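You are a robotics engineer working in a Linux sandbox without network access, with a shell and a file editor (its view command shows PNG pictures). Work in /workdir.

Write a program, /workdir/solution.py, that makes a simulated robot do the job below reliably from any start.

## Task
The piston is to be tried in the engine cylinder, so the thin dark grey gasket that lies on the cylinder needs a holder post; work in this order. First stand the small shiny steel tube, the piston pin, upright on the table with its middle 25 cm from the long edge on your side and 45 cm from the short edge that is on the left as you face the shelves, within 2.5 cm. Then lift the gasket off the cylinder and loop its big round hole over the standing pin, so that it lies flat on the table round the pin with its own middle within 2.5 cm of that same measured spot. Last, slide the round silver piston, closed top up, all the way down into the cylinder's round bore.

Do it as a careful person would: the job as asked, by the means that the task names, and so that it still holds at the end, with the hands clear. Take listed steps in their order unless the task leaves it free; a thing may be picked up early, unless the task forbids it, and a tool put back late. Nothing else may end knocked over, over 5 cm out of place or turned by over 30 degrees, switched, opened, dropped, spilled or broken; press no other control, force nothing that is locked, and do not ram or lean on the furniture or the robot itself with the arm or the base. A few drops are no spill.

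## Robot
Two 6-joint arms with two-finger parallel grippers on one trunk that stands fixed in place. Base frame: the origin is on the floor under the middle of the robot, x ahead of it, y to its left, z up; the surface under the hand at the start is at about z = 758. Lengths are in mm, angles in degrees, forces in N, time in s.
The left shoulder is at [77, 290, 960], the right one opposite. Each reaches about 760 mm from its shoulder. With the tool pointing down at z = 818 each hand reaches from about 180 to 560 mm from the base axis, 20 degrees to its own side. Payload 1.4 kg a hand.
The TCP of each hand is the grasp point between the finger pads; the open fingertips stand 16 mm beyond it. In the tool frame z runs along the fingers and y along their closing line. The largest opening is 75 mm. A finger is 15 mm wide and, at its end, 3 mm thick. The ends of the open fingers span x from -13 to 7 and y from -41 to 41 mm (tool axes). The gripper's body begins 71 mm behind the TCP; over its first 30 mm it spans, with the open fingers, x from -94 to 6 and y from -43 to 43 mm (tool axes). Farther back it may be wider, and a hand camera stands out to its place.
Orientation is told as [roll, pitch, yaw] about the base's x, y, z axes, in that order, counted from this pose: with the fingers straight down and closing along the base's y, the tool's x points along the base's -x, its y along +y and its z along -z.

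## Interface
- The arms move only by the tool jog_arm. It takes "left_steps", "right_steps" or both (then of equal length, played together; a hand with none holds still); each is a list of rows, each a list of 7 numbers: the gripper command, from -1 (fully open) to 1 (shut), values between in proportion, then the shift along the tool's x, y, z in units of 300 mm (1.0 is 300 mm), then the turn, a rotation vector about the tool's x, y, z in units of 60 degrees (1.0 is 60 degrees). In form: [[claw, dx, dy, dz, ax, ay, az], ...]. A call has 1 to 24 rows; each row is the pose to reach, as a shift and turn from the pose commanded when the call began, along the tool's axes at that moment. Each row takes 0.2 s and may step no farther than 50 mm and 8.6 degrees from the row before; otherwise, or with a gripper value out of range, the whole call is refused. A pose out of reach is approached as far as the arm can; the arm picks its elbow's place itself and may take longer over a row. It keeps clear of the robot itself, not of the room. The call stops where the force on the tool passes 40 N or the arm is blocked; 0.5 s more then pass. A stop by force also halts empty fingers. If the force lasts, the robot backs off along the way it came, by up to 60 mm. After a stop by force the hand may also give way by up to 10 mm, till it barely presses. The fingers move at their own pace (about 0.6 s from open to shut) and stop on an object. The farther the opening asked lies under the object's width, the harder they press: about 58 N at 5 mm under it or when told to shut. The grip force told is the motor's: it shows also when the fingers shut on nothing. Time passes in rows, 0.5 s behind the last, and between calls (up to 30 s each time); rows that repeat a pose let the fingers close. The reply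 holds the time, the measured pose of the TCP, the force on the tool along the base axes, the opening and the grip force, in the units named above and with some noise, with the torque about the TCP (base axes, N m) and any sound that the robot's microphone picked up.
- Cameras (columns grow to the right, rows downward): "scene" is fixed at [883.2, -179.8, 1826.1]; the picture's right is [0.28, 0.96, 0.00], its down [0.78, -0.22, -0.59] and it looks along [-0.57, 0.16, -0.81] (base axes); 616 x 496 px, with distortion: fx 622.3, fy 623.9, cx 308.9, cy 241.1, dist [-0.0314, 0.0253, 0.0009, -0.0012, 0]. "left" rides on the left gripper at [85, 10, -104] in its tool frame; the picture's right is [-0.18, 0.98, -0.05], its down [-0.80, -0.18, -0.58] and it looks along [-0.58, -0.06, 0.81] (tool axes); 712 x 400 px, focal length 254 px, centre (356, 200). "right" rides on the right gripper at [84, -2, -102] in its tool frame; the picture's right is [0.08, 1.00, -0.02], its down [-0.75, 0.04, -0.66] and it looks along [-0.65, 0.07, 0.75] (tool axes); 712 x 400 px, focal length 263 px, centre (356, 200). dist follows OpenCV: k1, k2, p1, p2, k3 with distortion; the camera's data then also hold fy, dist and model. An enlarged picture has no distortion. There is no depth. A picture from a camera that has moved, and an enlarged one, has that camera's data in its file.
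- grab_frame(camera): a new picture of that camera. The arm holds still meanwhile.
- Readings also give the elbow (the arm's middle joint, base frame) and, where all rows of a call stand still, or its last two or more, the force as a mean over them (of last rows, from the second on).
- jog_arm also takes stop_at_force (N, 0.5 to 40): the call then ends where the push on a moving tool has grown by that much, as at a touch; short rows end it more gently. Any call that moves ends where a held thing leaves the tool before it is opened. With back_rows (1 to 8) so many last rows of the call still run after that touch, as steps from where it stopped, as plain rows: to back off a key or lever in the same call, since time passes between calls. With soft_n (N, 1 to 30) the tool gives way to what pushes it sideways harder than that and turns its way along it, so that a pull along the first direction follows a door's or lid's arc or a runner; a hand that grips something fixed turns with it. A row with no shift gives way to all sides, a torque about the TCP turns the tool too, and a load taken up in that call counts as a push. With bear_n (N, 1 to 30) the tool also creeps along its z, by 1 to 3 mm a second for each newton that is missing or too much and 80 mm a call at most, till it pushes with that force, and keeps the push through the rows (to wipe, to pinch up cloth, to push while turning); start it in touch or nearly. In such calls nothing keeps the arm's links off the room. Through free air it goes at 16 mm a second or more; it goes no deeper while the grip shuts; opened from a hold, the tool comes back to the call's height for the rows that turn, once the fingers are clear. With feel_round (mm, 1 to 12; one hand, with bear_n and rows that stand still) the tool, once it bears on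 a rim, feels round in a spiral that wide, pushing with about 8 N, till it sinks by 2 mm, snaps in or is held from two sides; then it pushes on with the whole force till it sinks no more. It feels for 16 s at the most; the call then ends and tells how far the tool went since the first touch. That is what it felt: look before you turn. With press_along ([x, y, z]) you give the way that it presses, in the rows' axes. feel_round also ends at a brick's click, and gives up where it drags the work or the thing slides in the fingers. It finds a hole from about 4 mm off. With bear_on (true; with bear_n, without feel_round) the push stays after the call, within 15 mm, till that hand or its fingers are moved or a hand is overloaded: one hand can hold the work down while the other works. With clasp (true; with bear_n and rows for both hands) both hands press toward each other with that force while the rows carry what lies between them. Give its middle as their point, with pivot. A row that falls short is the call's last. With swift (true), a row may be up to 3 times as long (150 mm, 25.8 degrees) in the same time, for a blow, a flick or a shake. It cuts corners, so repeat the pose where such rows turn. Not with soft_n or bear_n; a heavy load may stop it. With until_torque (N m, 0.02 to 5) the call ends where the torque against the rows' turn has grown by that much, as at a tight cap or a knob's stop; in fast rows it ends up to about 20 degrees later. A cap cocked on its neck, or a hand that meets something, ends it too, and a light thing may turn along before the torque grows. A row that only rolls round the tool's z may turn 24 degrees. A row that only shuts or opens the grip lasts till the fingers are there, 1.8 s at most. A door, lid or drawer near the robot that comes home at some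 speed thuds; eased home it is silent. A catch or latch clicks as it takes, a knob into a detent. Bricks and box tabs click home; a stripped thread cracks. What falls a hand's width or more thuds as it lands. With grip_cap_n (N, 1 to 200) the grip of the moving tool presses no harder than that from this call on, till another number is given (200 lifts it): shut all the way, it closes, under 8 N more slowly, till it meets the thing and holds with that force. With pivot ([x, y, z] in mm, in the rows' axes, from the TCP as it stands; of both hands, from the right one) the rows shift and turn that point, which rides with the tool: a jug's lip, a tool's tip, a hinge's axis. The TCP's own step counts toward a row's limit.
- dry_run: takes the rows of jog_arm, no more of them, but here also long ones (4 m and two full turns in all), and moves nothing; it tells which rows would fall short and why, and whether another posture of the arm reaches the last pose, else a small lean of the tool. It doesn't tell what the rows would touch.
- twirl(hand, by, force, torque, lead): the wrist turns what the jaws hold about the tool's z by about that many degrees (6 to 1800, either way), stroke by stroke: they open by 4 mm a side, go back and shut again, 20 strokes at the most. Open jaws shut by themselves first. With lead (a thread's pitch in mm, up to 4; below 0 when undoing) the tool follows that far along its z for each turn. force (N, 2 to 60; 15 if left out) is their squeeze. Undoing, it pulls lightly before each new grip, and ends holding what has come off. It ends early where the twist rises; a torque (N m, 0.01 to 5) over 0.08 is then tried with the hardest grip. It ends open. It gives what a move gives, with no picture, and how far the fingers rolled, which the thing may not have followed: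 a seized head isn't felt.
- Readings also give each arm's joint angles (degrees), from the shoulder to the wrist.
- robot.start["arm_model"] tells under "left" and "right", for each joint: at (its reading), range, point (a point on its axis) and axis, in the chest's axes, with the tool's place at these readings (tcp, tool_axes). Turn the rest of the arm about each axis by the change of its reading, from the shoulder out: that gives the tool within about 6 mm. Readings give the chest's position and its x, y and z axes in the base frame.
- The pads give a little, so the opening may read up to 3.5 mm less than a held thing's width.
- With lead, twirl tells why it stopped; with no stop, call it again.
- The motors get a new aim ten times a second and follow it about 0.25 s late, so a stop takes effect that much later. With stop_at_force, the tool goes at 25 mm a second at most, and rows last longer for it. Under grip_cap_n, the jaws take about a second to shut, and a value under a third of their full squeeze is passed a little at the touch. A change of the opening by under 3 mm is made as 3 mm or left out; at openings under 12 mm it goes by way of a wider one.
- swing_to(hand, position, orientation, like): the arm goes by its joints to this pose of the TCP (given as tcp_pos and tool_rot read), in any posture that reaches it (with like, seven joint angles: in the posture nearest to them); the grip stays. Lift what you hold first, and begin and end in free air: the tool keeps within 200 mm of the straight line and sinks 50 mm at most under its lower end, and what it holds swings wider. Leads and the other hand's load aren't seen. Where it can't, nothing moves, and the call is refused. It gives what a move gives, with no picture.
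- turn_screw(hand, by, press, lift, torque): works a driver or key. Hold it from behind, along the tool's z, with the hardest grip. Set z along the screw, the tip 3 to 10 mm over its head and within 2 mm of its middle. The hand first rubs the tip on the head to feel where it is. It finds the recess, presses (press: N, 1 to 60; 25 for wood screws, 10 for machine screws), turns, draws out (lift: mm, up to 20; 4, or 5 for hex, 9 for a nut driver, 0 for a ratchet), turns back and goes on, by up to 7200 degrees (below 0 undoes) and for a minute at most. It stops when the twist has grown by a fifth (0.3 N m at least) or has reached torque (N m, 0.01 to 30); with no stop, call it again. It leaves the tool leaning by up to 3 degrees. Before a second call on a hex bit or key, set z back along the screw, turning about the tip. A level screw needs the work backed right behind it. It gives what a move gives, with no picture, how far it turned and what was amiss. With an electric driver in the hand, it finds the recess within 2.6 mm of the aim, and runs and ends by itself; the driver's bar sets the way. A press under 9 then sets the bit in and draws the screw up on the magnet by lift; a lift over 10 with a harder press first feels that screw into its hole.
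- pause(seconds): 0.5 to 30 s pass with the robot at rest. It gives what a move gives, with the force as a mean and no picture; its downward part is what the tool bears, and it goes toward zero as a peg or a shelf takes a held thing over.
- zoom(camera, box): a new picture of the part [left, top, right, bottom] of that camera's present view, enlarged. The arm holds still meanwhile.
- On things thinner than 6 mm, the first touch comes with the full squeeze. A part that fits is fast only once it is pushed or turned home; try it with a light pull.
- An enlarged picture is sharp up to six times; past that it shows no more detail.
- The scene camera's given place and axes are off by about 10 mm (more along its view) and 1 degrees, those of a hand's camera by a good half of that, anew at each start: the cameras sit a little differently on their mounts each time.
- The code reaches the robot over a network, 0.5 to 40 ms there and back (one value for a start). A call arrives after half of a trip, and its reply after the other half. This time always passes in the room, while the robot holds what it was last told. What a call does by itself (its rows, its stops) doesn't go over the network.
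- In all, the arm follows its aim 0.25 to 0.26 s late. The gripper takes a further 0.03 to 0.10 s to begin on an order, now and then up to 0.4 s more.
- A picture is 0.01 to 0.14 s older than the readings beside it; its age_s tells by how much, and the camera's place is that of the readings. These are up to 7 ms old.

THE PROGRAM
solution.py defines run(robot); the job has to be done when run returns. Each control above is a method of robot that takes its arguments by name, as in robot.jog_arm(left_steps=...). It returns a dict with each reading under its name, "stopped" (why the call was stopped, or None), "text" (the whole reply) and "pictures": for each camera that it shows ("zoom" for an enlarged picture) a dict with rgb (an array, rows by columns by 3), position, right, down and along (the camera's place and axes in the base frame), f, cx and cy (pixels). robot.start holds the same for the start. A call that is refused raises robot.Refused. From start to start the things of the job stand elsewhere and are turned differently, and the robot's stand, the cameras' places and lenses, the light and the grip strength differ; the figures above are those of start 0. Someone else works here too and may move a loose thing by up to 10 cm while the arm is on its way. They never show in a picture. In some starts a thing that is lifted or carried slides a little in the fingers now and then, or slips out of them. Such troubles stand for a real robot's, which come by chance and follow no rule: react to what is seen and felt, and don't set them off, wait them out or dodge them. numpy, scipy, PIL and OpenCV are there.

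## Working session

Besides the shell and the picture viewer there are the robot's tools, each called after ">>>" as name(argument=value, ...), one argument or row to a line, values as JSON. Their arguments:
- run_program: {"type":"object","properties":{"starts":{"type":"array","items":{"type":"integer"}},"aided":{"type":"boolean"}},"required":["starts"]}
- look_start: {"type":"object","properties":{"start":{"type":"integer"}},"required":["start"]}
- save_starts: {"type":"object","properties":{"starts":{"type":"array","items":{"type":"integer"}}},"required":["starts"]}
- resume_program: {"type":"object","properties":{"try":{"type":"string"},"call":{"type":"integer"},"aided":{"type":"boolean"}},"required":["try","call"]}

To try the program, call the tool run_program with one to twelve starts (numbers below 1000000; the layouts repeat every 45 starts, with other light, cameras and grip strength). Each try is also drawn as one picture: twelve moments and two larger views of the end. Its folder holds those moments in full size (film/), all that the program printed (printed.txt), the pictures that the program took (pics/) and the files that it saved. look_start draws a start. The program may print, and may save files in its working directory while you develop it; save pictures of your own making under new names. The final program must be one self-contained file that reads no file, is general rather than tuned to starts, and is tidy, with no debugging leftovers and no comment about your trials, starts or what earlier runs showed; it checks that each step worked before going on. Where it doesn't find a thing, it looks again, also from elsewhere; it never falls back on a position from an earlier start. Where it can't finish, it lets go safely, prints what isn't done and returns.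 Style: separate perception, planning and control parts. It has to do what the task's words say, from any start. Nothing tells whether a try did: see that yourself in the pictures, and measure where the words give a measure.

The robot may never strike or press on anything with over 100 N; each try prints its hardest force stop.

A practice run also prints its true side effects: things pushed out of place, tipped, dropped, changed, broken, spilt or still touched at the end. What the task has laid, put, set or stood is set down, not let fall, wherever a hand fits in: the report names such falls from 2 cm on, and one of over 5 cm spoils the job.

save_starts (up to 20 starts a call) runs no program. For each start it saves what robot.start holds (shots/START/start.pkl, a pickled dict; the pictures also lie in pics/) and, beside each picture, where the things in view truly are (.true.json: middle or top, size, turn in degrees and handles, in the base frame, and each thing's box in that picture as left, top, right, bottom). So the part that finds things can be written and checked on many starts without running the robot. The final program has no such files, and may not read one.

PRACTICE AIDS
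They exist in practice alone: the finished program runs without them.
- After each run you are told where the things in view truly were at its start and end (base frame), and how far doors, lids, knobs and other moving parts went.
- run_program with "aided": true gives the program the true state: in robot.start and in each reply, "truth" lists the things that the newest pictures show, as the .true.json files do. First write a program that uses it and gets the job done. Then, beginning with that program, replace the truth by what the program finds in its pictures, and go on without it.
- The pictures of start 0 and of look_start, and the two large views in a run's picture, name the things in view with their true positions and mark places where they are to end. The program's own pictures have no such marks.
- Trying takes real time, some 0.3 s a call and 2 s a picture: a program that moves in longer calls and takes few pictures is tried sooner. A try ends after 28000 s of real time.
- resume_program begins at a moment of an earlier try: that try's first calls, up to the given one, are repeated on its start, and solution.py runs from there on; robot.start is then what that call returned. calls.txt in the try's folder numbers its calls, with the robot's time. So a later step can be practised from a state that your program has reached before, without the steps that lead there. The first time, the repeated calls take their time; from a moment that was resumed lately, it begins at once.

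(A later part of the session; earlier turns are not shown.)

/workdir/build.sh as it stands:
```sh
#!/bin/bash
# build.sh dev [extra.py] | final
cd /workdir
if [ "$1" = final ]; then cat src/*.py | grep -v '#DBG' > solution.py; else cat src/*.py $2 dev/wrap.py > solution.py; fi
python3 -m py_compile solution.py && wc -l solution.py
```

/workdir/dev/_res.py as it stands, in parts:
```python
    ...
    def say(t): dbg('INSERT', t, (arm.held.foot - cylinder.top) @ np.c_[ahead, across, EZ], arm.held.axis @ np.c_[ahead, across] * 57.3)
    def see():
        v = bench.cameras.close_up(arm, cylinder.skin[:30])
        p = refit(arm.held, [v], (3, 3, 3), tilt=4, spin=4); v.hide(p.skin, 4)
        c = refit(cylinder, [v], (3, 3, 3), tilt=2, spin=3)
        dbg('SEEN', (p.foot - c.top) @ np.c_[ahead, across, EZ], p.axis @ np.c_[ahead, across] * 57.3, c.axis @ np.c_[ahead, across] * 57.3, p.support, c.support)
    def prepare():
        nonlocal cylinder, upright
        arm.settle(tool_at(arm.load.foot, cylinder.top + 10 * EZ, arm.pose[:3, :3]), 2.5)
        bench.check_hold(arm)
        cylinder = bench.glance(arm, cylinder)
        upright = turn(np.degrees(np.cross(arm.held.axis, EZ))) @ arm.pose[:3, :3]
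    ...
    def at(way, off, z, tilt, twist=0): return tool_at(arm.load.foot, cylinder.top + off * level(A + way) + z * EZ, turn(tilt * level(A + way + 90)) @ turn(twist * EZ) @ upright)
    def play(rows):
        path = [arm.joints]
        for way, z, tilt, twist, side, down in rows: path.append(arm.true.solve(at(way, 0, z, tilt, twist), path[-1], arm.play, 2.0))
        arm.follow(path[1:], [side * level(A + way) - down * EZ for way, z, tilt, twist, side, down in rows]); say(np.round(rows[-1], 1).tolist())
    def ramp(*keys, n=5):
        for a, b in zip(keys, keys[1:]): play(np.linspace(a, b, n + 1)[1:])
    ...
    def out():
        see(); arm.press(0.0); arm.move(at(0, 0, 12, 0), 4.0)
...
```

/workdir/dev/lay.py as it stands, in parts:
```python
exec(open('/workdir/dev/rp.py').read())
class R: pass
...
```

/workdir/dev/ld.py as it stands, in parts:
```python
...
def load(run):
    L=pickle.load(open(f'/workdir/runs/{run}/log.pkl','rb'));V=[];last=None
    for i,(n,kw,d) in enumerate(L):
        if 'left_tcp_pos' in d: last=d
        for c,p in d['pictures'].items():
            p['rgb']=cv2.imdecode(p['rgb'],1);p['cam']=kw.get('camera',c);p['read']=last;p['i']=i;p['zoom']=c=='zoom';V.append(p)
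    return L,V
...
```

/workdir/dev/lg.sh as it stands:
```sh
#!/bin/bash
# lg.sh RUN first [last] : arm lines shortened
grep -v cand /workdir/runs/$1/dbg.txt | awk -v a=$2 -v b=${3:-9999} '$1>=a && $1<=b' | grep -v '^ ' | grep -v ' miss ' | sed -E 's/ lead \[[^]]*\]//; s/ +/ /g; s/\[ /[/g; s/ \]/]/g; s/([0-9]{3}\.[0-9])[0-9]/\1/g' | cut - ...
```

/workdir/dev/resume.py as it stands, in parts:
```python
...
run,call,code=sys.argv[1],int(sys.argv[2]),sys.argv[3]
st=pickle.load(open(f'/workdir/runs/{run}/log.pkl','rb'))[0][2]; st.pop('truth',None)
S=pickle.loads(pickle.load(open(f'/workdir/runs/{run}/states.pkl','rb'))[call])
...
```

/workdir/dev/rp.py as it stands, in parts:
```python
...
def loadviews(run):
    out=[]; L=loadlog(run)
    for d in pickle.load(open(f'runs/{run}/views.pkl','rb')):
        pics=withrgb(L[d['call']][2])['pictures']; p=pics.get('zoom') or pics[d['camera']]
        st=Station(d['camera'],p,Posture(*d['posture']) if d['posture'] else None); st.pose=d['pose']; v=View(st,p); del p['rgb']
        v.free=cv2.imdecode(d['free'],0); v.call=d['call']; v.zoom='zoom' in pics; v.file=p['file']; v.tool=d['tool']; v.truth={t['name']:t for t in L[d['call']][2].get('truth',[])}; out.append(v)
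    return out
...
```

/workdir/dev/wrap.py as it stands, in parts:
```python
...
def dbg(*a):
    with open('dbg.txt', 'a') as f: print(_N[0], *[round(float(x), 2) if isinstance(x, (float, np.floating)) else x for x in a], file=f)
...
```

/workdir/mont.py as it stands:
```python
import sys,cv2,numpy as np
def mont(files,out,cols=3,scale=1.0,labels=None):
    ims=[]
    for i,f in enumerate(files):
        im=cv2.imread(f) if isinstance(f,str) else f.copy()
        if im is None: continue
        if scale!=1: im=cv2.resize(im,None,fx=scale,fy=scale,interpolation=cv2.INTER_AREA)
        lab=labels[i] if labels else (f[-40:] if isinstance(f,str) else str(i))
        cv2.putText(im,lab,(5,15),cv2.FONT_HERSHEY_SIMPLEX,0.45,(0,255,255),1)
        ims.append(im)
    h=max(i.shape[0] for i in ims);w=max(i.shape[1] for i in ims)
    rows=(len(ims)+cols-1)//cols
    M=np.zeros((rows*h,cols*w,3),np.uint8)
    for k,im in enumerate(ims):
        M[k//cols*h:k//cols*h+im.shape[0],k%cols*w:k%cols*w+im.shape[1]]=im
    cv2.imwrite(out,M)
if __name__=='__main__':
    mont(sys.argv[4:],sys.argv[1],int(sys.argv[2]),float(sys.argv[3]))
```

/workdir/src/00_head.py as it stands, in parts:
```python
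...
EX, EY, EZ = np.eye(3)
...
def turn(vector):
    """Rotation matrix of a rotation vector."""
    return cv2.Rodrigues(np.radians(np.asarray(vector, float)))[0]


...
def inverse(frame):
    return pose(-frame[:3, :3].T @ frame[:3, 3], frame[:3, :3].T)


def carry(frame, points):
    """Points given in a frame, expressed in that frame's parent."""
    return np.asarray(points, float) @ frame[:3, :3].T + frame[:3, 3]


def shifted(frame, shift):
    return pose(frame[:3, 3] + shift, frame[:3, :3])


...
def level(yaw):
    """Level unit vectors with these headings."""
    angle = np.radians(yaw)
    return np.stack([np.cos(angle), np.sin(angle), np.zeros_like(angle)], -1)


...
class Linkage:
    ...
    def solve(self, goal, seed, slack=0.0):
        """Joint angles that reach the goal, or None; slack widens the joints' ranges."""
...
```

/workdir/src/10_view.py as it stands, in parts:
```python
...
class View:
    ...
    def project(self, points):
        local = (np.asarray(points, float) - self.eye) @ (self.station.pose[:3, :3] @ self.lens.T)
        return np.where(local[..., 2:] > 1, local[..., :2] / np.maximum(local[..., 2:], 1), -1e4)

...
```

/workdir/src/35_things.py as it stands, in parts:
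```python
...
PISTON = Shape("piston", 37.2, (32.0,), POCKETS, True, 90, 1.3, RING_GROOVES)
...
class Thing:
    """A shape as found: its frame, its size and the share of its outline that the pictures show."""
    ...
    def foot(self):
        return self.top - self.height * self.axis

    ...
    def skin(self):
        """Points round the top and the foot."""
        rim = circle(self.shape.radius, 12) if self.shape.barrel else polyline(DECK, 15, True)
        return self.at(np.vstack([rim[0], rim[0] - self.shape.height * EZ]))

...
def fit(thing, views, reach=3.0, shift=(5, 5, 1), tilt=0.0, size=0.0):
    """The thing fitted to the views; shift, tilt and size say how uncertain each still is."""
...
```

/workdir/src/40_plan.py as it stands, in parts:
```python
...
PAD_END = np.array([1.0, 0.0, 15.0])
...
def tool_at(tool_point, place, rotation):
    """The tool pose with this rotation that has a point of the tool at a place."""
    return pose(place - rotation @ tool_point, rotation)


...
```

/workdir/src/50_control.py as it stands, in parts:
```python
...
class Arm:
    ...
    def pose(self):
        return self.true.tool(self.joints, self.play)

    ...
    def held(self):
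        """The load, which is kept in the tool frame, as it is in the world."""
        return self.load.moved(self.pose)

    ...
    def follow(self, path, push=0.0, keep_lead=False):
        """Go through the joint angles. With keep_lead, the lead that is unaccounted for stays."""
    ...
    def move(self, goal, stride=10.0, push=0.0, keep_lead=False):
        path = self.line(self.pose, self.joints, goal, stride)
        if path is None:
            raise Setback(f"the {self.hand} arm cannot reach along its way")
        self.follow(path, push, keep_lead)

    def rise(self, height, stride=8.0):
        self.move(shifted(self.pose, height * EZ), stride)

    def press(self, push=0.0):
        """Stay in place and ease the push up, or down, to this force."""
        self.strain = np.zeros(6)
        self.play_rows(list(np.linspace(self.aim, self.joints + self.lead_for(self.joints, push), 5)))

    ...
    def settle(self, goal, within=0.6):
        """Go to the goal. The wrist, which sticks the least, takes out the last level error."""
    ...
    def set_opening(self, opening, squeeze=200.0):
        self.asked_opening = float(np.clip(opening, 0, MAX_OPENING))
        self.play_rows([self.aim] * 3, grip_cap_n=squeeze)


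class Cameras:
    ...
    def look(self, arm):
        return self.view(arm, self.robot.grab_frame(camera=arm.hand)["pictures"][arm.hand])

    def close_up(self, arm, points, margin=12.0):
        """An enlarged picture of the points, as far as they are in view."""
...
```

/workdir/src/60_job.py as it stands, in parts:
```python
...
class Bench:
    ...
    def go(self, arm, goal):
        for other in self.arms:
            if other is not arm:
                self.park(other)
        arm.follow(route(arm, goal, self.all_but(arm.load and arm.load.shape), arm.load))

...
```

>>> resume_program(
  try="020_start0",
  call=126,
  aided=true,
)

```text
start 0: the program ran to its end; ended at 367 s after 81 calls; force stops 0; side effects: piston is still touched; picture: runs/023_start0/film.png
truly, at the start (base frame, mm): wrist pin middle [491.0, 84.0, 782.0], turned 175.0 degrees; folding table top top [580.0, -342.0, 758.0], turned -92.0 degrees; steel head gasket middle [354.0, -162.0, 825.0], turned -92.0 degrees; piston middle [257.0, -20.0, 776.0], turned -75.0 degrees; cylinder bore top [355.0, -147.0, 758.0], turned -104.0 degrees; engine cylinder middle [354.0, -150.0, 791.0], turned -92.0 degrees; head nut middle [587.0, 10.0, 762.0], turned 36.0 degrees; head nut middle [630.0, -42.0, 762.0], turned -28.0 degrees; short socket middle [522.0, -466.0, 771.0], turned -119.0 degrees; can lid middle [615.0, -467.0, 940.0], turned -17.0 degrees; head nut middle [623.0, 18.0, 762.0], turned -30.0 degrees; parts cleaner can middle [615.0, -467.0, 847.0], turned -17.0 degrees; spark plug middle [663.0, 301.0, 833.0], turned -102.0 degrees; steel rule middle [519.0, -522.0, 759.0], turned 180.0 degrees; cylinder head middle [659.0, 285.0, 791.0],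 turned -102.0 degrees; head nut middle [677.0, 16.0, 762.0], turned -128.0 degrees
truly, at the end (base frame, mm): wrist pin middle [391.0, 127.0, 782.0], turned 174.0 degrees; folding table top top [580.0, -342.0, 758.0], turned -92.0 degrees; steel head gasket middle [396.0, 132.0, 758.0], turned 47.0 degrees; piston middle [356.0, -145.0, 853.0], turned -102.0 degrees; cylinder bore top [356.0, -145.0, 758.0], turned -100.0 degrees; engine cylinder middle [356.0, -148.0, 791.0], turned -88.0 degrees; head nut middle [587.0, 10.0, 762.0], turned 36.0 degrees; head nut middle [630.0, -42.0, 762.0], turned -28.0 degrees; head nut middle [623.0, 18.0, 762.0], turned -30.0 degrees; short socket middle [522.0, -466.0, 771.0], turned -119.0 degrees; head nut middle [677.0, 16.0, 762.0], turned -128.0 degrees; can lid middle [615.0, -467.0, 940.0], turned -17.0 degrees; cylinder stud middle [558.0, 491.0, 761.0], turned -93.0 degrees; cylinder stud middle [556.0, 451.0, 761.0], turned -89.0 degrees; steel rule middle [519.0, -522.0, 759.0], turned 180.0 degrees; cylinder stud middle [563.0, 471.0, 761.0], turned -91.0 degrees
```

```bash
cd /workdir && dev/lg.sh 023_start0 1 | grep -v ' r \|HOLD\|GLANCE' | sed 's/\.0,/,/g'
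```

```text
2 TRUTH {'piston': ([353, -146, 854.0], -103, 0)}
6 INSERT wall [-0.41 0.05 2.88] [11.76 0.09]
7 INSERT [0, 0, 4, 0, 1.2, 0.0] [0.83 0.44 -0.97] [4.01 -0.03]
8 INSERT [0, -2, 4, 8, 1.2, 1.0] [0.8 -0.01 -1.53] [3.94 -0.23]
9 INSERT [0, -2, 4, -8, 1.2, 1.5] [2.2 -0.78 -1.62] [3.55 0.42]
10 INSERT [0, -2, 3, 8, 1.2, 1.5] [0.7 -0.53 -1.71] [2.94 0.21]
11 INSERT [0, -3, 2, -8, 1.2, 1.5] [4.23 -0.68 -1.79] [1.18 0.38]
12 INSERT [0, -4, 1, 8, 1, 1.0] [3.54 0.94 -1.89] [0.13 -0.13]
13 INSERT [0, -7, 0, 0, 0, 0.0] [3.47 -0.42 -2.21] [-0.91 0.3]
14 TRUTH {'piston': ([357, -145, 841.0], -100, 3), 'linder': ([357, -149, 791.0], -87, 0)}
14 SEEN [-0.45 -0.21 -2.02] [2.8 0.51] [-0.05 0.04] 0.91 0.86
16 S2 precess
18 TRUTH {'piston': ([353, -146, 851.0], -102, 4), 'linder': ([356, -148, 791.0], -88, 0)}
22 INSERT wall [-0.11 0.87 1.65] [11.54 -0.18]
23 INSERT [0, -1, 4, 0, 1.2, 0.0] [0.9 0.78 -1.21] [3.77 -0.13]
24 INSERT [180, -2, 4, 0, 0, 2.0] [-0.15 -0.06 -1.2] [-4.06 0.15]
25 INSERT [360, -2, 4, 0, 0, 2.0] [0.1 0.22 0.99] [3.69 -0.35]
26 INSERT [540, -2, 3, 0, 0, 2.0] [-0.04 -0.35 -1.72] [-2.88 0.53]
27 INSERT [720, -3, 2, 0, 0, 2.0] [0.45 0.17 0.14] [1.9 0.03]
28 INSERT [900, -4, 1, 0, 0, 2.0] [0.34 -0.8 -1.56] [-1.31 0.86]
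29 INSERT [1080, -7, 0, 0, 0, 0.0] [0.17 -0.4 -1.19] [-0.18 0.08]
30 TRUTH {'piston': ([357, -145, 843.0], -101, 0)}
30 SEEN [-0.13 -0.72 0.2] [-0.21 0.06] [0.11 0.07] 0.85 0.85
32 S3 precess push
34 TRUTH {'piston': ([356, -145, 853.0], -102, 0)}
39 INSERT wall [-0.63 0.48 2.06] [11.78 -0.02]
40 INSERT [0, -1, 4, 0, 1.2, 0.0] [0.4 0.7 -0.39] [4.13 -0.07]
41 INSERT [180, -2, 4, 0, 1, 1.0] [-2.52 1.11 1.59] [-3.56 0.06]
42 INSERT [360, -2, 4, 0, 1, 1.0] [0.28 0.51 -2.07] [3.87 -0.19]
43 INSERT [540, -2, 3, 0, 1, 1.0] [-4.8 1.42 1.04] [-2.25 0.08]
44 INSERT [720, -3, 2, 0, 1, 1.0] [0.15 1.1 -1.49] [1.81 -0.42]
45 INSERT [900, -4, 1, 0, 0.5, 1.0] [-0.79 0.01 -3.38] [-1.05 0.21]
46 INSERT [1080, -7, 0, 0, 0, 0.0] [-0.32 -0.82 -6.35] [0.13 -0.06]
47 TRUTH {'piston': ([356, -145, 837.0], -101, 1)}
47 SEEN [-0.44 -0.27 -5.65] [0.69 -0.1] [0.11 0.27] 0.86 0.85
49 S4 tongue 50
51 TRUTH {'piston': ([356, -145, 853.0], -101, 1)}
57 INSERT wall [-0.45 0.51 2.06] [7.6 8.79]
58 INSERT [50, 0.5, 6, 0, 1.5, 0.0] [0.29 2.3 0.33] [4.05 4.61]
59 INSERT [50, -0.5, 3.5, 0, 1.5, 0.0] [-0.01 2.02 -0.24] [2.13 2.37]
60 INSERT [50, -3, 3.5, 0, 1.5, 0.0] [-0.18 1.66 -0.6] [2.23 2.47]
61 INSERT [50, -4, 1.5, 0, 1.5, 0.0] [0.04 2.23 -0.28] [0.92 0.93]
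62 INSERT [50, -7, 0, 0, 0, 0.0] [-0.28 -0.15 -0.13] [-0.13 0.11]
63 TRUTH {'piston': ([356, -145, 843.0], -102, 0)}
63 SEEN [-0.32 0.05 0.48] [-0.02 0.07] [-0.03 0.03] 0.89 0.85
65 S4 tongue -50
67 TRUTH {'piston': ([356, -144, 853.0], -102, 0)}
73 INSERT wall [-0.07 -0.94 1.51] [7.4 -8.73]
74 INSERT [-50, 0.5, 6, 0, 1.5, 0.0] [0.39 -1.03 -0.9] [3.89 -4.54]
75 INSERT [-50, -0.5, 3.5, 0, 1.5, 0.0] [0.47 -1.01 -0.99] [2.16 -2.88]
76 INSERT [-50, -3, 3.5, 0, 1.5, 0.0] [0.53 -1.01 -1.08] [2.15 -2.77]
77 INSERT [-50, -4, 1.5, 0, 1.5, 0.0] [0.45 -1.14 -0.43] [0.73 -0.91]
78 INSERT [-50, -7, 0, 0, 0, 0.0] [-0.1 0.35 -0.21] [-0.19 -0.13]
79 TRUTH {'piston': ([356, -145, 843.0], -102, 0)}
79 SEEN [-0.7 -0.43 0.37] [0.17 -0.1] [-0.03 0.27] 0.89 0.86
81 real 280.3 cpu 9.77
```

```bash
cd /workdir && sed -n '1,2p;170,175p' runs/023_start0/calls.txt | cut -c1-150; wc -l runs/023_start0/calls.txt
cat > dev/exp1.txt <<'E'
    upright = turn(np.degrees(np.cross(arm.held.axis, EZ))) @ arm.pose[:3, :3]
    for w in (90, 270, 0, 180):
        play([(w, -6, 2, 0, 0, 0), (w, -6, 4, 0, 0, 0), (w, -6, 6, 0, 0, 0)]); see()
        play([(w, -6, 4, 0, 0, 0), (w, -6, 2, 0, 0, 0), (w, -6, 0, 0, 0, 0)])
    ramp((0, -7, 0, 0, 0, 0), (0, -14, 0, 0, 0, 0), (0, -20, 0, 0, 0, 0)); see()
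    ramp((0, -14, 1.5, 0, 0, 0), (360, -20, 1.5, 0, 0, 0), (720, -22, 0, 0, 0, 0), n=16); see()
    for w in (90, 270):
        play([(w, -20, 1, 0, 0, 0), (w, -20, 2, 0, 0, 0), (w, -20, 3, 0, 0, 0)]); see()
    play([(w, -20, 0, 0, 0, 0)])
    piston = arm.held; arm.set_opening(75); bench.cameras.close_up(arm, cylinder.skin[:30]); dbg(robot.pause(seconds=1)['text'][-300:]); bench.cameras.look(arm)
E
python3 - <<'E'
s=open('/workdir/dev/resume.py').read()
s=s.replace("st=pickle.load(open(f'/workdir/runs/{run}/log.pkl','rb'))[0][2]","first=sys.argv[4] if len(sys.argv)>4 else run\nst=pickle.load(open(f'/workdir/runs/{first}/log.pkl','rb'))[0][2]")
open('/workdir/dev/resume.py','w').write(s)
E
python3 dev/resume.py 023_start0 47 "$(cat dev/exp0.txt dev/exp1.txt)" 020_start0
```

```text
1 4.2 s jog_arm
2 6.5 s jog_arm
170 310.2 s jog_arm
171 313.1 s jog_arm
172 316.1 s jog_arm
173 316.1 s zoom
174 318.2 s jog_arm
175 320.2 s jog_arm
207 runs/023_start0/calls.txt
1706 solution.py
```

>>> resume_program(
  try="023_start0",
  call=173,
  aided=true,
)

```text
start 0: the program ran to its end; ended at 352 s after 27 calls; force stops 0; side effects: none; picture: runs/024_start0/film.png
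truly, at the start (base frame, mm): wrist pin middle [491.0, 84.0, 782.0], turned 175.0 degrees; folding table top top [580.0, -342.0, 758.0], turned -92.0 degrees; steel head gasket middle [354.0, -162.0, 825.0], turned -92.0 degrees; piston middle [257.0, -20.0, 776.0], turned -75.0 degrees; cylinder bore top [355.0, -147.0, 758.0], turned -104.0 degrees; engine cylinder middle [354.0, -150.0, 791.0], turned -92.0 degrees; head nut middle [587.0, 10.0, 762.0], turned 36.0 degrees; head nut middle [630.0, -42.0, 762.0], turned -28.0 degrees; short socket middle [522.0, -466.0, 771.0], turned -119.0 degrees; can lid middle [615.0, -467.0, 940.0], turned -17.0 degrees; head nut middle [623.0, 18.0, 762.0], turned -30.0 degrees; parts cleaner can middle [615.0, -467.0, 847.0], turned -17.0 degrees; spark plug middle [663.0, 301.0, 833.0], turned -102.0 degrees; steel rule middle [519.0, -522.0, 759.0], turned 180.0 degrees; cylinder head middle [659.0, 285.0, 791.0], turned -102.0 degrees; head nut middle [677.0, 16.0, 762.0], turned -128.0 degrees
truly, at the end (base frame, mm): wrist pin middle [391.0, 127.0, 782.0], turned 174.0 degrees; folding table top top [580.0, -342.0, 758.0], turned -92.0 degrees; steel head gasket middle [396.0, 132.0, 758.0], turned 47.0 degrees; piston middle [357.0, -144.0, 776.0], turned -100.0 degrees; engine cylinder middle [357.0, -147.0, 791.0], turned -88.0 degrees; head nut middle [587.0, 10.0, 762.0], turned 36.0 degrees; head nut middle [630.0, -42.0, 762.0], turned -28.0 degrees; head nut middle [623.0, 18.0, 762.0], turned -30.0 degrees; head nut middle [677.0, 16.0, 762.0], turned -128.0 degrees; short socket middle [522.0, -466.0, 771.0], turned -119.0 degrees; steel rule middle [519.0, -522.0, 759.0], turned 180.0 degrees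; cylinder stud middle [558.0, 491.0, 761.0], turned -93.0 degrees; cylinder stud middle [556.0, 451.0, 761.0], turned -89.0 degrees; can lid middle [615.0, -467.0, 940.0], turned -17.0 degrees; cylinder stud middle [563.0, 471.0, 761.0], turned -91.0 degrees; cylinder stud middle [565.0, 511.0, 761.0], turned -95.0 degrees
```

```bash
cd /workdir && dev/lg.sh 024_start0 1 | grep -v 'HOLD\|GLANCE' | sed 's/\.0,/,/g; s/ r [0-9.]* \[[^]]*\]//'
```

```text
1 F [1.4 -2.5 -0.7] w 63.2 58.2 
1 INSERT [90, -6, 6, 0, 0, 0] [0.3 2.13 -5.43] [-0.15 4.63]
2 TRUTH {'piston': ([356, -143, 838.0], -102, 5), 'linder': ([356, -148, 791.0], -88, 1)}
2 SEEN [-0.4 -0.49 -5.56] [2.1 4.58] [-0.17 0.98] 0.83 0.87
3 F [-2.2 0.1 -0.9] w 63.2 57.8 
3 INSERT [90, -6, 0, 0, 0, 0] [-0.77 -0.57 -5.7] [0.24 0.23]
4 F [-3.6 1.8 0.1] w 63.2 57.2 
4 INSERT [270, -6, 6, 0, 0, 0] [0.1 -1.53 -4.73] [0.04 -4.76]
5 TRUTH {'piston': ([358, -146, 838.0], -101, 5), 'linder': ([357, -148, 792.0], -88, 1)}
5 SEEN [-0.31 0.08 -5.66] [-1.03 -4.8] [1.3 -0.89] 0.9 0.84
6 F [3.5 0.6 -1.4] w 63.2 57.3 
6 INSERT [270, -6, 0, 0, 0, 0] [-0.35 0.77 -5.8] [0.12 -0.25]
7 F [-3.7 -2.2 -0.5] w 63.0 58.1 
7 INSERT [0, -6, 6, 0, 0, 0] [-3.34 0.27 -4.8] [6.57 0.04]
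8 TRUTH {'piston': ([357, -145, 838.0], -102, 1), 'linder': ([356, -148, 791.0], -88, 0)}
8 SEEN [-0.18 -0.26 -5.05] [0.73 0.01] [0.18 0.14] 0.76 0.86
9 F [4.9 2. -2.1] w 63.0 57.9 
9 INSERT [0, -6, 0, 0, 0, 0] [-0.68 0.2 -7.73] [0.45 0.15]
10 F [4.9 1.7 -1.9] w 63.0 57.6 
10 INSERT [180, -6, 6, 0, 0, 0] [2.03 0.97 -7.38] [-6.07 0.02]
11 TRUTH {'piston': ([356, -145, 835.0], -101, 1)}
11 SEEN [-0.33 -0.21 -8.07] [-0.57 0.02] [0.07 0.08] 0.87 0.85
12 F [-4.3 -0.9 -0.5] w 63.0 57.6 
12 INSERT [180, -6, 0, 0, 0, 0] [-0.15 0.56 -5.78] [-0.17 -0.06]
13 F [2.2 2.6 5.5] w 63.0 57.5 
13 INSERT [0, -14, 0, 0, 0, 0.0] [-0. 0.43 -6.26] [-0.17 -0.06]
14 F [3.5 1.6 9.] w 63.0 57.9 
14 INSERT [0, -20, 0, 0, 0, 0.0] [0.13 0.43 -6.66] [-0.17 -0.06]
15 TRUTH {'piston': ([356, -145, 837.0], -101, 1)}
15 SEEN [-0.35 -0.25 -5.62] [0.92 -0.04] [0.15 0.16] 0.86 0.85
16 F [-3.7 -2.1 0.9] w 63.0 57.7 
16 INSERT [360, -20, 1.5, 0, 0, 0.0] [-1.14 -0.12 -16.92] [1.62 -0.46]
17 F [-0.3 0.1 -0.7] w 63.0 57.6 
17 INSERT [720, -22, 0, 0, 0, 0.0] [0.11 0.69 -20.36] [-0.08 -0.15]
18 TRUTH {'piston': ([356, -144, 823.0], -101, 0)}
18 SEEN [-0.42 -0.09 -20.01] [0.34 -0.21] [-0.01 0.02] 0.87 0.86
19 F [0.6 -2.8 -0.2] w 63.0 57.9 
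19 INSERT [90, -20, 3, 0, 0, 0] [-0.33 2.37 -19.96] [-0.04 1.64]
20 TRUTH {'piston': ([356, -144, 823.0], -101, 1)}
20 SEEN [-0.27 -0.58 -20.49] [0.43 1.59] [-0.15 0.77] 0.86 0.86
21 F [-4.4 1.7 -0.2] w 63.0 58.0 
21 INSERT [270, -20, 3, 0, 0, 0] [0.04 -0.8 -19.54] [-0.07 -1.86]
22 TRUTH {'piston': ([357, -145, 823.0], -101, 2), 'linder': ([357, -148, 792.0], -88, 1)}
22 SEEN [-0.15 0.46 -20.55] [-0.35 -2.05] [-0.01 -0.81] 0.82 0.86
23 F [-1.9 -1.4 -1.4] w 63.0 57.7 
23 INSERT [270, -20, 0, 0, 0, 0] [0.4 0.64 -20.42] [0.09 -0.16]
24 F [0.1 -0.6 0.5] w 75.0 0.0 
25 TRUTH {'piston': ([357, -144, 776.0], -100, 0), 'linder': ([357, -147, 791.0], -88, 0)}
26 rce: [0.81, -0.13, -0.36]
27 real 73.11 cpu 5.22
```

```bash
cd /workdir && cat > dev/t.py <<'E'
exec(open('/workdir/dev/rp.py').read())
ims=[]
for run,calls,top,yaw,sc in (('020_start0',(113,116),(259.52,-25.37,796.59),13.89,1.0),('020_start17',(118,121),(380.1,-147.54,800.27),23.07,1.08)):
    V=[v for v in loadviews(run) if v.zoom and v.call in calls]
    p=fit(Thing(PISTON,pose(top,turn(yaw*EZ)),sc),V,shift=(5,5,2),size=.04)
    for v in V:
        q=fit(p,[v],1.5,(1,1,1))
        a,d=np.meshgrid(np.arange(30,330,.25),np.arange(-1,42,.2))
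        u=v.project(q.at(32*level(a)-d[...,None]*EZ)).astype(np.float32)
        im=cv2.remap(v.rgb,u[...,0],u[...,1],cv2.INTER_CUBIC)[...,::-1].copy(); im=(255*(im/255.)**.7).astype(np.uint8)
        e=carry(inverse(q.frame),v.eye)/q.scale; im[((e-32*level(a))*level(a)).sum(2)<0]=0
        for g in range(45,330,15): cv2.putText(im,f'|{g}',(int((g-30)*4)-2,212),0,.35,(0,255,255))
        for g in range(0,42,5):
            for x in (0,600): cv2.putText(im,f'-{g}',(x,int((g+1)*5)+3),0,.35,(0,255,255))
        ims.append(im)
cv2.imwrite('v/a.png',np.vstack(ims))
E
python3 dev/t.py
```

```text
(no output)
```

View /workdir/v/a.png

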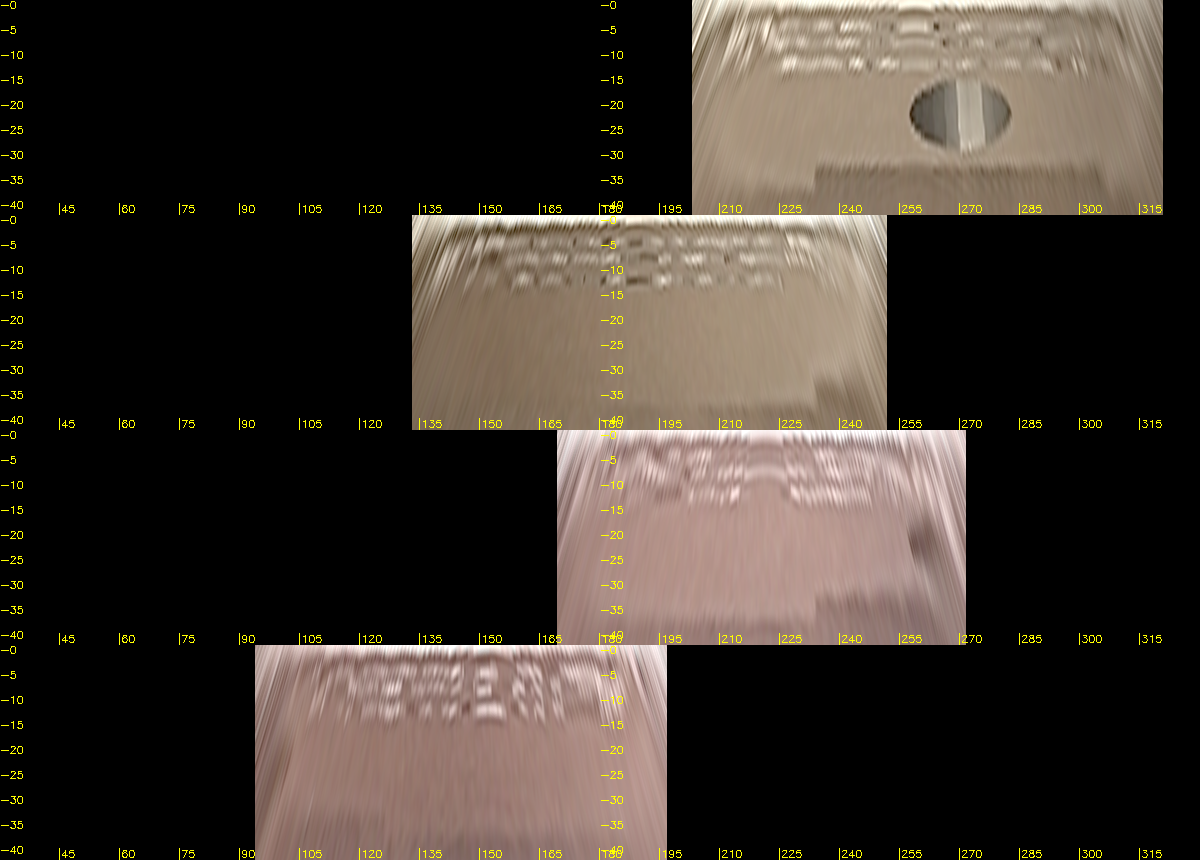

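```bash
cd /workdir && python3 - <<'E'
s=open('dev/exp0.txt').read()
a=s.index('    def play'); b=s.index('    def out')
s=s[:a]+'''    def play(rows):
        path = [arm.joints]
        for way, z, tilt, pw, side, down in rows: path.append(arm.true.solve(shifted(at(way, 0, z, tilt), err), path[-1], arm.play, 2.0))
        arm.follow(path[1:], [side * level(A + way + pw) - down * EZ for way, z, tilt, pw, side, down in rows]); say(np.round(rows[-1], 1).tolist())
    def ramp(*keys, n=5):
        for a, b in zip(keys, keys[1:]): play(np.linspace(a, b, n + 1)[1:])
    def depth(): return cylinder.top[2] - arm.held.foot[2]
'''+s[b:]
open('dev/exp0.txt','w').write(s)
E
cat > dev/exp1.txt <<'E'
    for flip, e in ((0, 0), (180, 0), (0, 2), (180, 2), (0, -2), (180, -2)):
        prepare(); w = round(arm.held.yaw - A) + flip; err = e * level(A + w + 90); dbg('TRY', w, e)
        arm.settle(shifted(at(w, -5, 9, 9), err), 1.0); arm.move(shifted(at(w, -5, 0, 9), err), 2.0)
        ramp((w, 0, 9, 0, -.8, 0), (w, 0, 9, 0, 1.2, 0), (w, 0, 9, 50, 1.2, 0), (w, 0, 9, -50, 1.2, 0), (w, -.5, 4, 10, 1.2, 0), (w, -4, 0, 0, 1.2, 0), n=7)
        if depth() > 2:
            ramp((w, -4, 1.5, 0, 0.5, 0), (w + 360, -12, 1.5, 0, 0.5, 0), (w + 720, -22, 0.5, 0, 0, 0), n=16)
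        out()
E
python3 dev/resume.py 020_start0 126 "$(cat dev/exp0.txt dev/exp1.txt)"
```

```text
1702 solution.py
```

>>> resume_program(
  try="020_start0",
  call=126,
  aided=true,
)

```text
start 0: the program crashed; ended at 299 s after 38 calls; force stops 0; side effects: cylinder was pushed out of place; piston is still touched; picture: runs/025_start0/film.png
truly, at the start (base frame, mm): wrist pin middle [491.0, 84.0, 782.0], turned 175.0 degrees; folding table top top [580.0, -342.0, 758.0], turned -92.0 degrees; steel head gasket middle [354.0, -162.0, 825.0], turned -92.0 degrees; piston middle [257.0, -20.0, 776.0], turned -75.0 degrees; cylinder bore top [355.0, -147.0, 758.0], turned -104.0 degrees; engine cylinder middle [354.0, -150.0, 791.0], turned -92.0 degrees; head nut middle [587.0, 10.0, 762.0], turned 36.0 degrees; head nut middle [630.0, -42.0, 762.0], turned -28.0 degrees; short socket middle [522.0, -466.0, 771.0], turned -119.0 degrees; can lid middle [615.0, -467.0, 940.0], turned -17.0 degrees; head nut middle [623.0, 18.0, 762.0], turned -30.0 degrees; parts cleaner can middle [615.0, -467.0, 847.0], turned -17.0 degrees; spark plug middle [663.0, 301.0, 833.0], turned -102.0 degrees; steel rule middle [519.0, -522.0, 759.0], turned 180.0 degrees; cylinder head middle [659.0, 285.0, 791.0], turned -102.0 degrees; head nut middle [677.0, 16.0, 762.0], turned -128.0 degrees
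truly, at the end (base frame, mm): wrist pin middle [391.0, 127.0, 782.0], turned 174.0 degrees; folding table top top [580.0, -342.0, 758.0], turned -92.0 degrees; steel head gasket middle [396.0, 132.0, 758.0], turned 47.0 degrees; piston middle [358.0, -144.0, 855.0], turned -102.0 degrees; engine cylinder middle [357.0, -144.0, 808.0], turned -92.0 degrees; head nut middle [587.0, 10.0, 762.0], turned 36.0 degrees; head nut middle [630.0, -42.0, 762.0], turned -28.0 degrees; head nut middle [623.0, 18.0, 762.0], turned -30.0 degrees; head nut middle [677.0, 16.0, 762.0], turned -128.0 degrees; short socket middle [522.0, -466.0, 771.0], turned -119.0 degrees; can lid middle [615.0, -467.0, 940.0], turned -17.0 degrees; cylinder stud middle [558.0, 491.0, 761.0], turned -93.0 degrees; cylinder stud middle [556.0, 451.0, 761.0], turned -89.0 degrees; cylinder stud middle [563.0, 471.0, 761.0], turned -91.0 degrees; steel rule middle [519.0, -522.0, 759.0], turned 180.0 degrees; cylinder stud middle [565.0, 511.0, 761.0], turned -95.0 degrees
Traceback (most recent call last):
  File "solution.py", line 1700, in run
    try: _run(rec)
         ~~~~^^^^^
  File "solution.py", line 1653, in run
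    prepare(); w = round(arm.held.yaw - A) + flip; err = e * level(A + w + 90); dbg('TRY', w, e)
    ~~~~~~~^^
  File "solution.py", line 1639, in prepare
    cylinder = bench.glance(arm, cylinder)
  File "solution.py", line 1447, in glance
    raise Setback(f"the {thing.shape.name} is not where it was")
<run_path>.Setback: the cylinder is not where it was
```

```bash
cd /workdir && dev/lg.sh 025_start0 1 | grep -v ' r \|HOLD\|GLANCE\|TRUTH' | sed 's/\.0,/,/g; s/INSERT//'
```

```text
3 TRY -40 0
6  [-40, 0, 9, 0, 1.2, 0.0] [-0.62 0.15 -0.33] [7.19 -5.75]
7  [-40, 0, 9, 50, 1.2, 0.0] [0.04 0.88 -0.54] [6.83 -6.15]
8  [-40, 0, 9, -50, 1.2, 0.0] [-1.76 -1.51 -0.08] [7.19 -5.46]
9  [-40, -0.5, 4, 10, 1.2, 0.0] [0.43 -0.76 -0.25] [3.13 -2.82]
10  [-40, -4, 0, 0, 1.2, 0.0] [0.45 -0.85 -2.94] [0.05 0.16]
11  [320, -12, 1.5, 0, 0.5, 0.0] [-0.2 -0.5 -7.08] [0.76 -0.83]
12  [680, -22, 0.5, 0, 0, 0.0] [0.17 0.05 -11.14] [-0.03 -0.15]
13 SEEN [-0.27 -0.03 -10.63] [0.27 -0.1] [0.11 0.05] 0.9 0.87
20 TRY 140 0
23  [140, 0, 9, 0, 1.2, 0.0] [1.52 2.52 -0.43] [-7.24 5.43]
24  [140, 0, 9, 50, 1.2, 0.0] [0.94 1.41 -0.03] [-7.1 5.69]
25  [140, 0, 9, -50, 1.2, 0.0] [2.43 2.69 -0.06] [-7.37 5.2]
26  [140, -0.5, 4, 10, 1.2, 0.0] [0.84 2.97 -1.25] [-3.53 2.36]
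27  [140, -4, 0, 0, 1.2, 0.0] [0.83 3.29 -2.99] [-0.26 -0.42]
28  [500, -12, 1.5, 0, 0.5, 0.0] [3.01 2.06 -7.94] [-1.57 0.58]
29  [860, -22, 0.5, 0, 0, 0.0] [3.28 1.83 -13.05] [-1.47 -0.32]
30 SEEN [-0.4 -0.3 -9.79] [0.01 -0.37] [-0.01 0.2] 0.92 0.84
38 Traceback (most recent call last):
38 real 140.9 cpu 5.34
```

```bash
cd /workdir && cat > dev/exp1.txt <<'E'
    upright = turn(np.degrees(np.cross(arm.held.axis, EZ))) @ arm.pose[:3, :3]
    err = 0
    arm.press(0.0)
    arm.set_opening(75); bench.cameras.close_up(arm, cylinder.skin[:30]); robot.pause(seconds=1); bench.cameras.close_up(arm, cylinder.skin[:30])
    arm.load = None; arm.rise(30); bench.cameras.close_up(arm, cylinder.skin[:30])
    bench.go(arm, shifted(arm.pose, 75 * ahead + 10 * EZ)); bench.cameras.close_up(arm, cylinder.skin[:30])
E
python3 dev/resume.py 025_start0 13 "$(cat dev/exp0.txt dev/exp1.txt)" 020_start0
```

```text
1701 solution.py
```

>>> resume_program(
  try="025_start0",
  call=139,
  aided=true,
)

```text
start 0: the program ran to its end; ended at 263 s after 9 calls; force stops 0; side effects: none; picture: runs/026_start0/film.png
truly, at the start (base frame, mm): wrist pin middle [491.0, 84.0, 782.0], turned 175.0 degrees; folding table top top [580.0, -342.0, 758.0], turned -92.0 degrees; steel head gasket middle [354.0, -162.0, 825.0], turned -92.0 degrees; piston middle [257.0, -20.0, 776.0], turned -75.0 degrees; cylinder bore top [355.0, -147.0, 758.0], turned -104.0 degrees; engine cylinder middle [354.0, -150.0, 791.0], turned -92.0 degrees; head nut middle [587.0, 10.0, 762.0], turned 36.0 degrees; head nut middle [630.0, -42.0, 762.0], turned -28.0 degrees; short socket middle [522.0, -466.0, 771.0], turned -119.0 degrees; can lid middle [615.0, -467.0, 940.0],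 turned -17.0 degrees; head nut middle [623.0, 18.0, 762.0], turned -30.0 degrees; parts cleaner can middle [615.0, -467.0, 847.0], turned -17.0 degrees; spark plug middle [663.0, 301.0, 833.0], turned -102.0 degrees; steel rule middle [519.0, -522.0, 759.0], turned 180.0 degrees; cylinder head middle [659.0, 285.0, 791.0], turned -102.0 degrees; head nut middle [677.0, 16.0, 762.0], turned -128.0 degrees
truly, at the end (base frame, mm): wrist pin middle [391.0, 127.0, 782.0], turned 174.0 degrees; folding table top top [580.0, -342.0, 758.0], turned -92.0 degrees; steel head gasket middle [396.0, 132.0, 758.0], turned 47.0 degrees; piston middle [355.0, -146.0, 832.0], turned -102.0 degrees; engine cylinder middle [354.0, -150.0, 791.0], turned -93.0 degrees; head nut middle [587.0, 10.0, 762.0], turned 36.0 degrees; head nut middle [630.0, -42.0, 762.0], turned -28.0 degrees; head nut middle [623.0, 18.0, 762.0], turned -30.0 degrees; head nut middle [677.0, 16.0, 762.0], turned -128.0 degrees; short socket middle [522.0, -466.0, 771.0], turned -119.0 degrees; roller weight pack middle [803.0, -187.0, 774.0]; can lid middle [615.0, -467.0, 940.0], turned -17.0 degrees; cylinder stud middle [558.0, 491.0, 761.0], turned -93.0 degrees; cylinder stud middle [556.0, 451.0, 761.0], turned -89.0 degrees; cylinder stud middle [563.0, 471.0, 761.0], turned -91.0 degrees; cylinder stud middle [565.0, 511.0, 761.0], turned -95.0 degrees
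```

```bash
cd /workdir && dev/lg.sh 026_start0 1 | grep -v 'HOLD\|GLANCE' | sed 's/\.0,/,/g; s/INSERT//'; python3 mont.py v/a.png 2 1 runs/026_start0/pics/*zoom.png
```

```text
1 r 256.3 [355.1 -152.4 815.0] F [-3.8 -2. -1.6] w 63.2 57.8 
2 r 257.4 [355.0 -152.2 815.0] F [-1.3 -1.4 -1.1] w 75.0 0.1 
6 r 260.7 [353.7 -153.2 868.6] F [0.2 0.4 -1.3] w 75.0 0.0 
8 r 262.8 [420.0 -119.5 878.4] F [-5.8 -3.9 -1.5] w 75.0 0.0 
9 real 13.52 cpu 0.35
```

View /workdir/v/a.png

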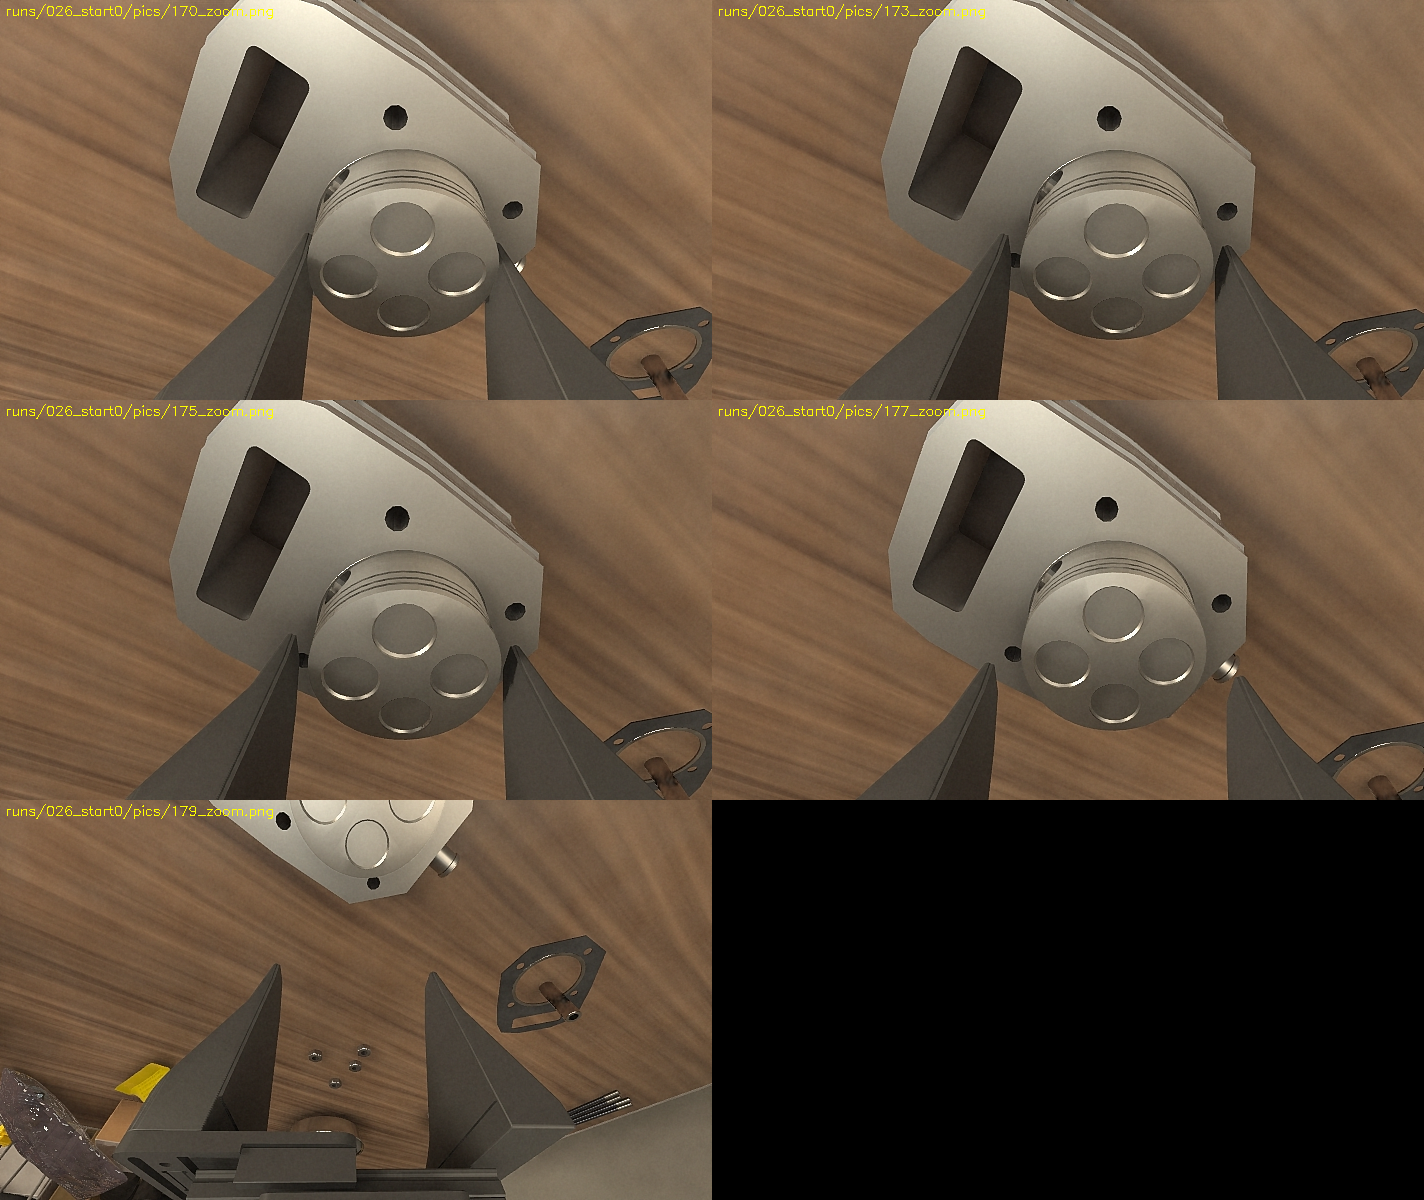

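```bash
cd /workdir && cat > dev/exp1.txt <<'E'
    R = arm.pose[:3, :3]; top = cylinder.top + 26.5 * EZ
    arm.set_opening(0)
    arm.settle(tool_at(PAD_END, top + 6 * EZ, R), 1.0)
    arm.move(tool_at(PAD_END, top - 2 * EZ, R), 2.0)
    for f in (2, 5, 10, 15, 22):
        arm.press(-f * EZ); dbg('PUSH', f, carry(arm.pose, PAD_END) - top)
        if (carry(arm.pose, PAD_END) - top)[2] < -6: break
    arm.press(0.0); bench.cameras.close_up(arm, cylinder.skin[:30])
E
python3 dev/resume.py 026_start0 7 "$(cat dev/exp0.txt dev/exp1.txt)" 020_start0
```

```text
1703 solution.py
```

>>> resume_program(
  try="026_start0",
  call=146,
  aided=true,
)

```text
start 0: the program ran to its end; ended at 271 s after 8 calls; force stops 0; side effects: none; picture: runs/027_start0/film.png
truly, at the start (base frame, mm): wrist pin middle [491.0, 84.0, 782.0], turned 175.0 degrees; folding table top top [580.0, -342.0, 758.0], turned -92.0 degrees; steel head gasket middle [354.0, -162.0, 825.0], turned -92.0 degrees; piston middle [257.0, -20.0, 776.0], turned -75.0 degrees; cylinder bore top [355.0, -147.0, 758.0], turned -104.0 degrees; engine cylinder middle [354.0, -150.0, 791.0], turned -92.0 degrees; head nut middle [587.0, 10.0, 762.0], turned 36.0 degrees; head nut middle [630.0, -42.0, 762.0], turned -28.0 degrees; short socket middle [522.0, -466.0, 771.0], turned -119.0 degrees; can lid middle [615.0, -467.0, 940.0], turned -17.0 degrees; head nut middle [623.0, 18.0, 762.0], turned -30.0 degrees; parts cleaner can middle [615.0, -467.0, 847.0], turned -17.0 degrees; spark plug middle [663.0, 301.0, 833.0], turned -102.0 degrees; steel rule middle [519.0, -522.0, 759.0], turned 180.0 degrees; cylinder head middle [659.0, 285.0, 791.0], turned -102.0 degrees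; head nut middle [677.0, 16.0, 762.0], turned -128.0 degrees
truly, at the end (base frame, mm): wrist pin middle [391.0, 127.0, 782.0], turned 174.0 degrees; folding table top top [580.0, -342.0, 758.0], turned -92.0 degrees; steel head gasket middle [396.0, 132.0, 758.0], turned 47.0 degrees; piston middle [355.0, -147.0, 776.0], turned -105.0 degrees; cylinder bore top [355.0, -147.0, 758.0], turned -105.0 degrees; engine cylinder middle [355.0, -150.0, 791.0], turned -93.0 degrees; head nut middle [587.0, 10.0, 762.0], turned 36.0 degrees; head nut middle [630.0, -42.0, 762.0], turned -28.0 degrees; head nut middle [623.0, 18.0, 762.0], turned -30.0 degrees; short socket middle [522.0, -466.0, 771.0], turned -119.0 degrees; head nut middle [677.0, 16.0, 762.0], turned -128.0 degrees; steel rule middle [519.0, -522.0, 759.0], turned 180.0 degrees; cylinder stud middle [558.0, 491.0, 761.0], turned -93.0 degrees; cylinder stud middle [556.0, 451.0, 761.0], turned -89.0 degrees; can lid middle [615.0, -467.0, 940.0], turned -17.0 degrees; cylinder stud middle [563.0, 471.0, 761.0], turned -91.0 degrees
```

```bash
cd /workdir && dev/lg.sh 027_start0 1 | grep -v 'HOLD\|GLANCE' | sed 's/\.0,/,/g; s/INSERT//'
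cat > dev/exp1.txt <<'E'
    upright = turn(np.degrees(np.cross(arm.held.axis, EZ))) @ arm.pose[:3, :3]
    err = 0
    for k in range(16):
        d = depth()
        if d > 22: break
        ramp((k * 90, -d, 1.5, 0, 0, 4), (k * 90 + 90, -d - 1, 1.5, 0, 0, 4), n=4)
    see()
E
python3 dev/resume.py 025_start0 13 "$(cat dev/exp0.txt dev/exp1.txt)" 020_start0
```

```text
1 r 262.2 [353.6 -153.2 869.6] F [0.3 -0.2 -1.7] w 0.0 42.5 
2 r 263.5 [354.6 -152.5 857.3] F [-0.3 -0.9 1.3] w 0.0 42.0 
3 r 264.4 [355.4 -152.1 857.3] F [-0.5 0.7 0.8] w 0.0 42.1 
4 r 266.1 [355.1 -152.3 849.0] F [0.3 0.4 0.1] w 0.0 42.0 
5 r 267.7 [355.9 -151.9 847.6] F [1.6 1.3 1.6] w 0.0 42.1 
5 PUSH 2 [0.24 0.67 -4.23]
6 r 269.2 [356.9 -152. 841.7] F [0.5 -1.2 1.5] w 0.0 42.2 
6 PUSH 5 [1.19 0.64 -10.19]
7 r 270.7 [357.4 -151.7 841.6] F [0. 0.3 0.8] w 0.0 42.3 
8 TRUTH {'piston': ([355, -147, 776.0], -105, 0), 'linder': ([355, -150, 791.0], -93, 0)}
8 real 11.45 cpu 0.29
1702 solution.py
```

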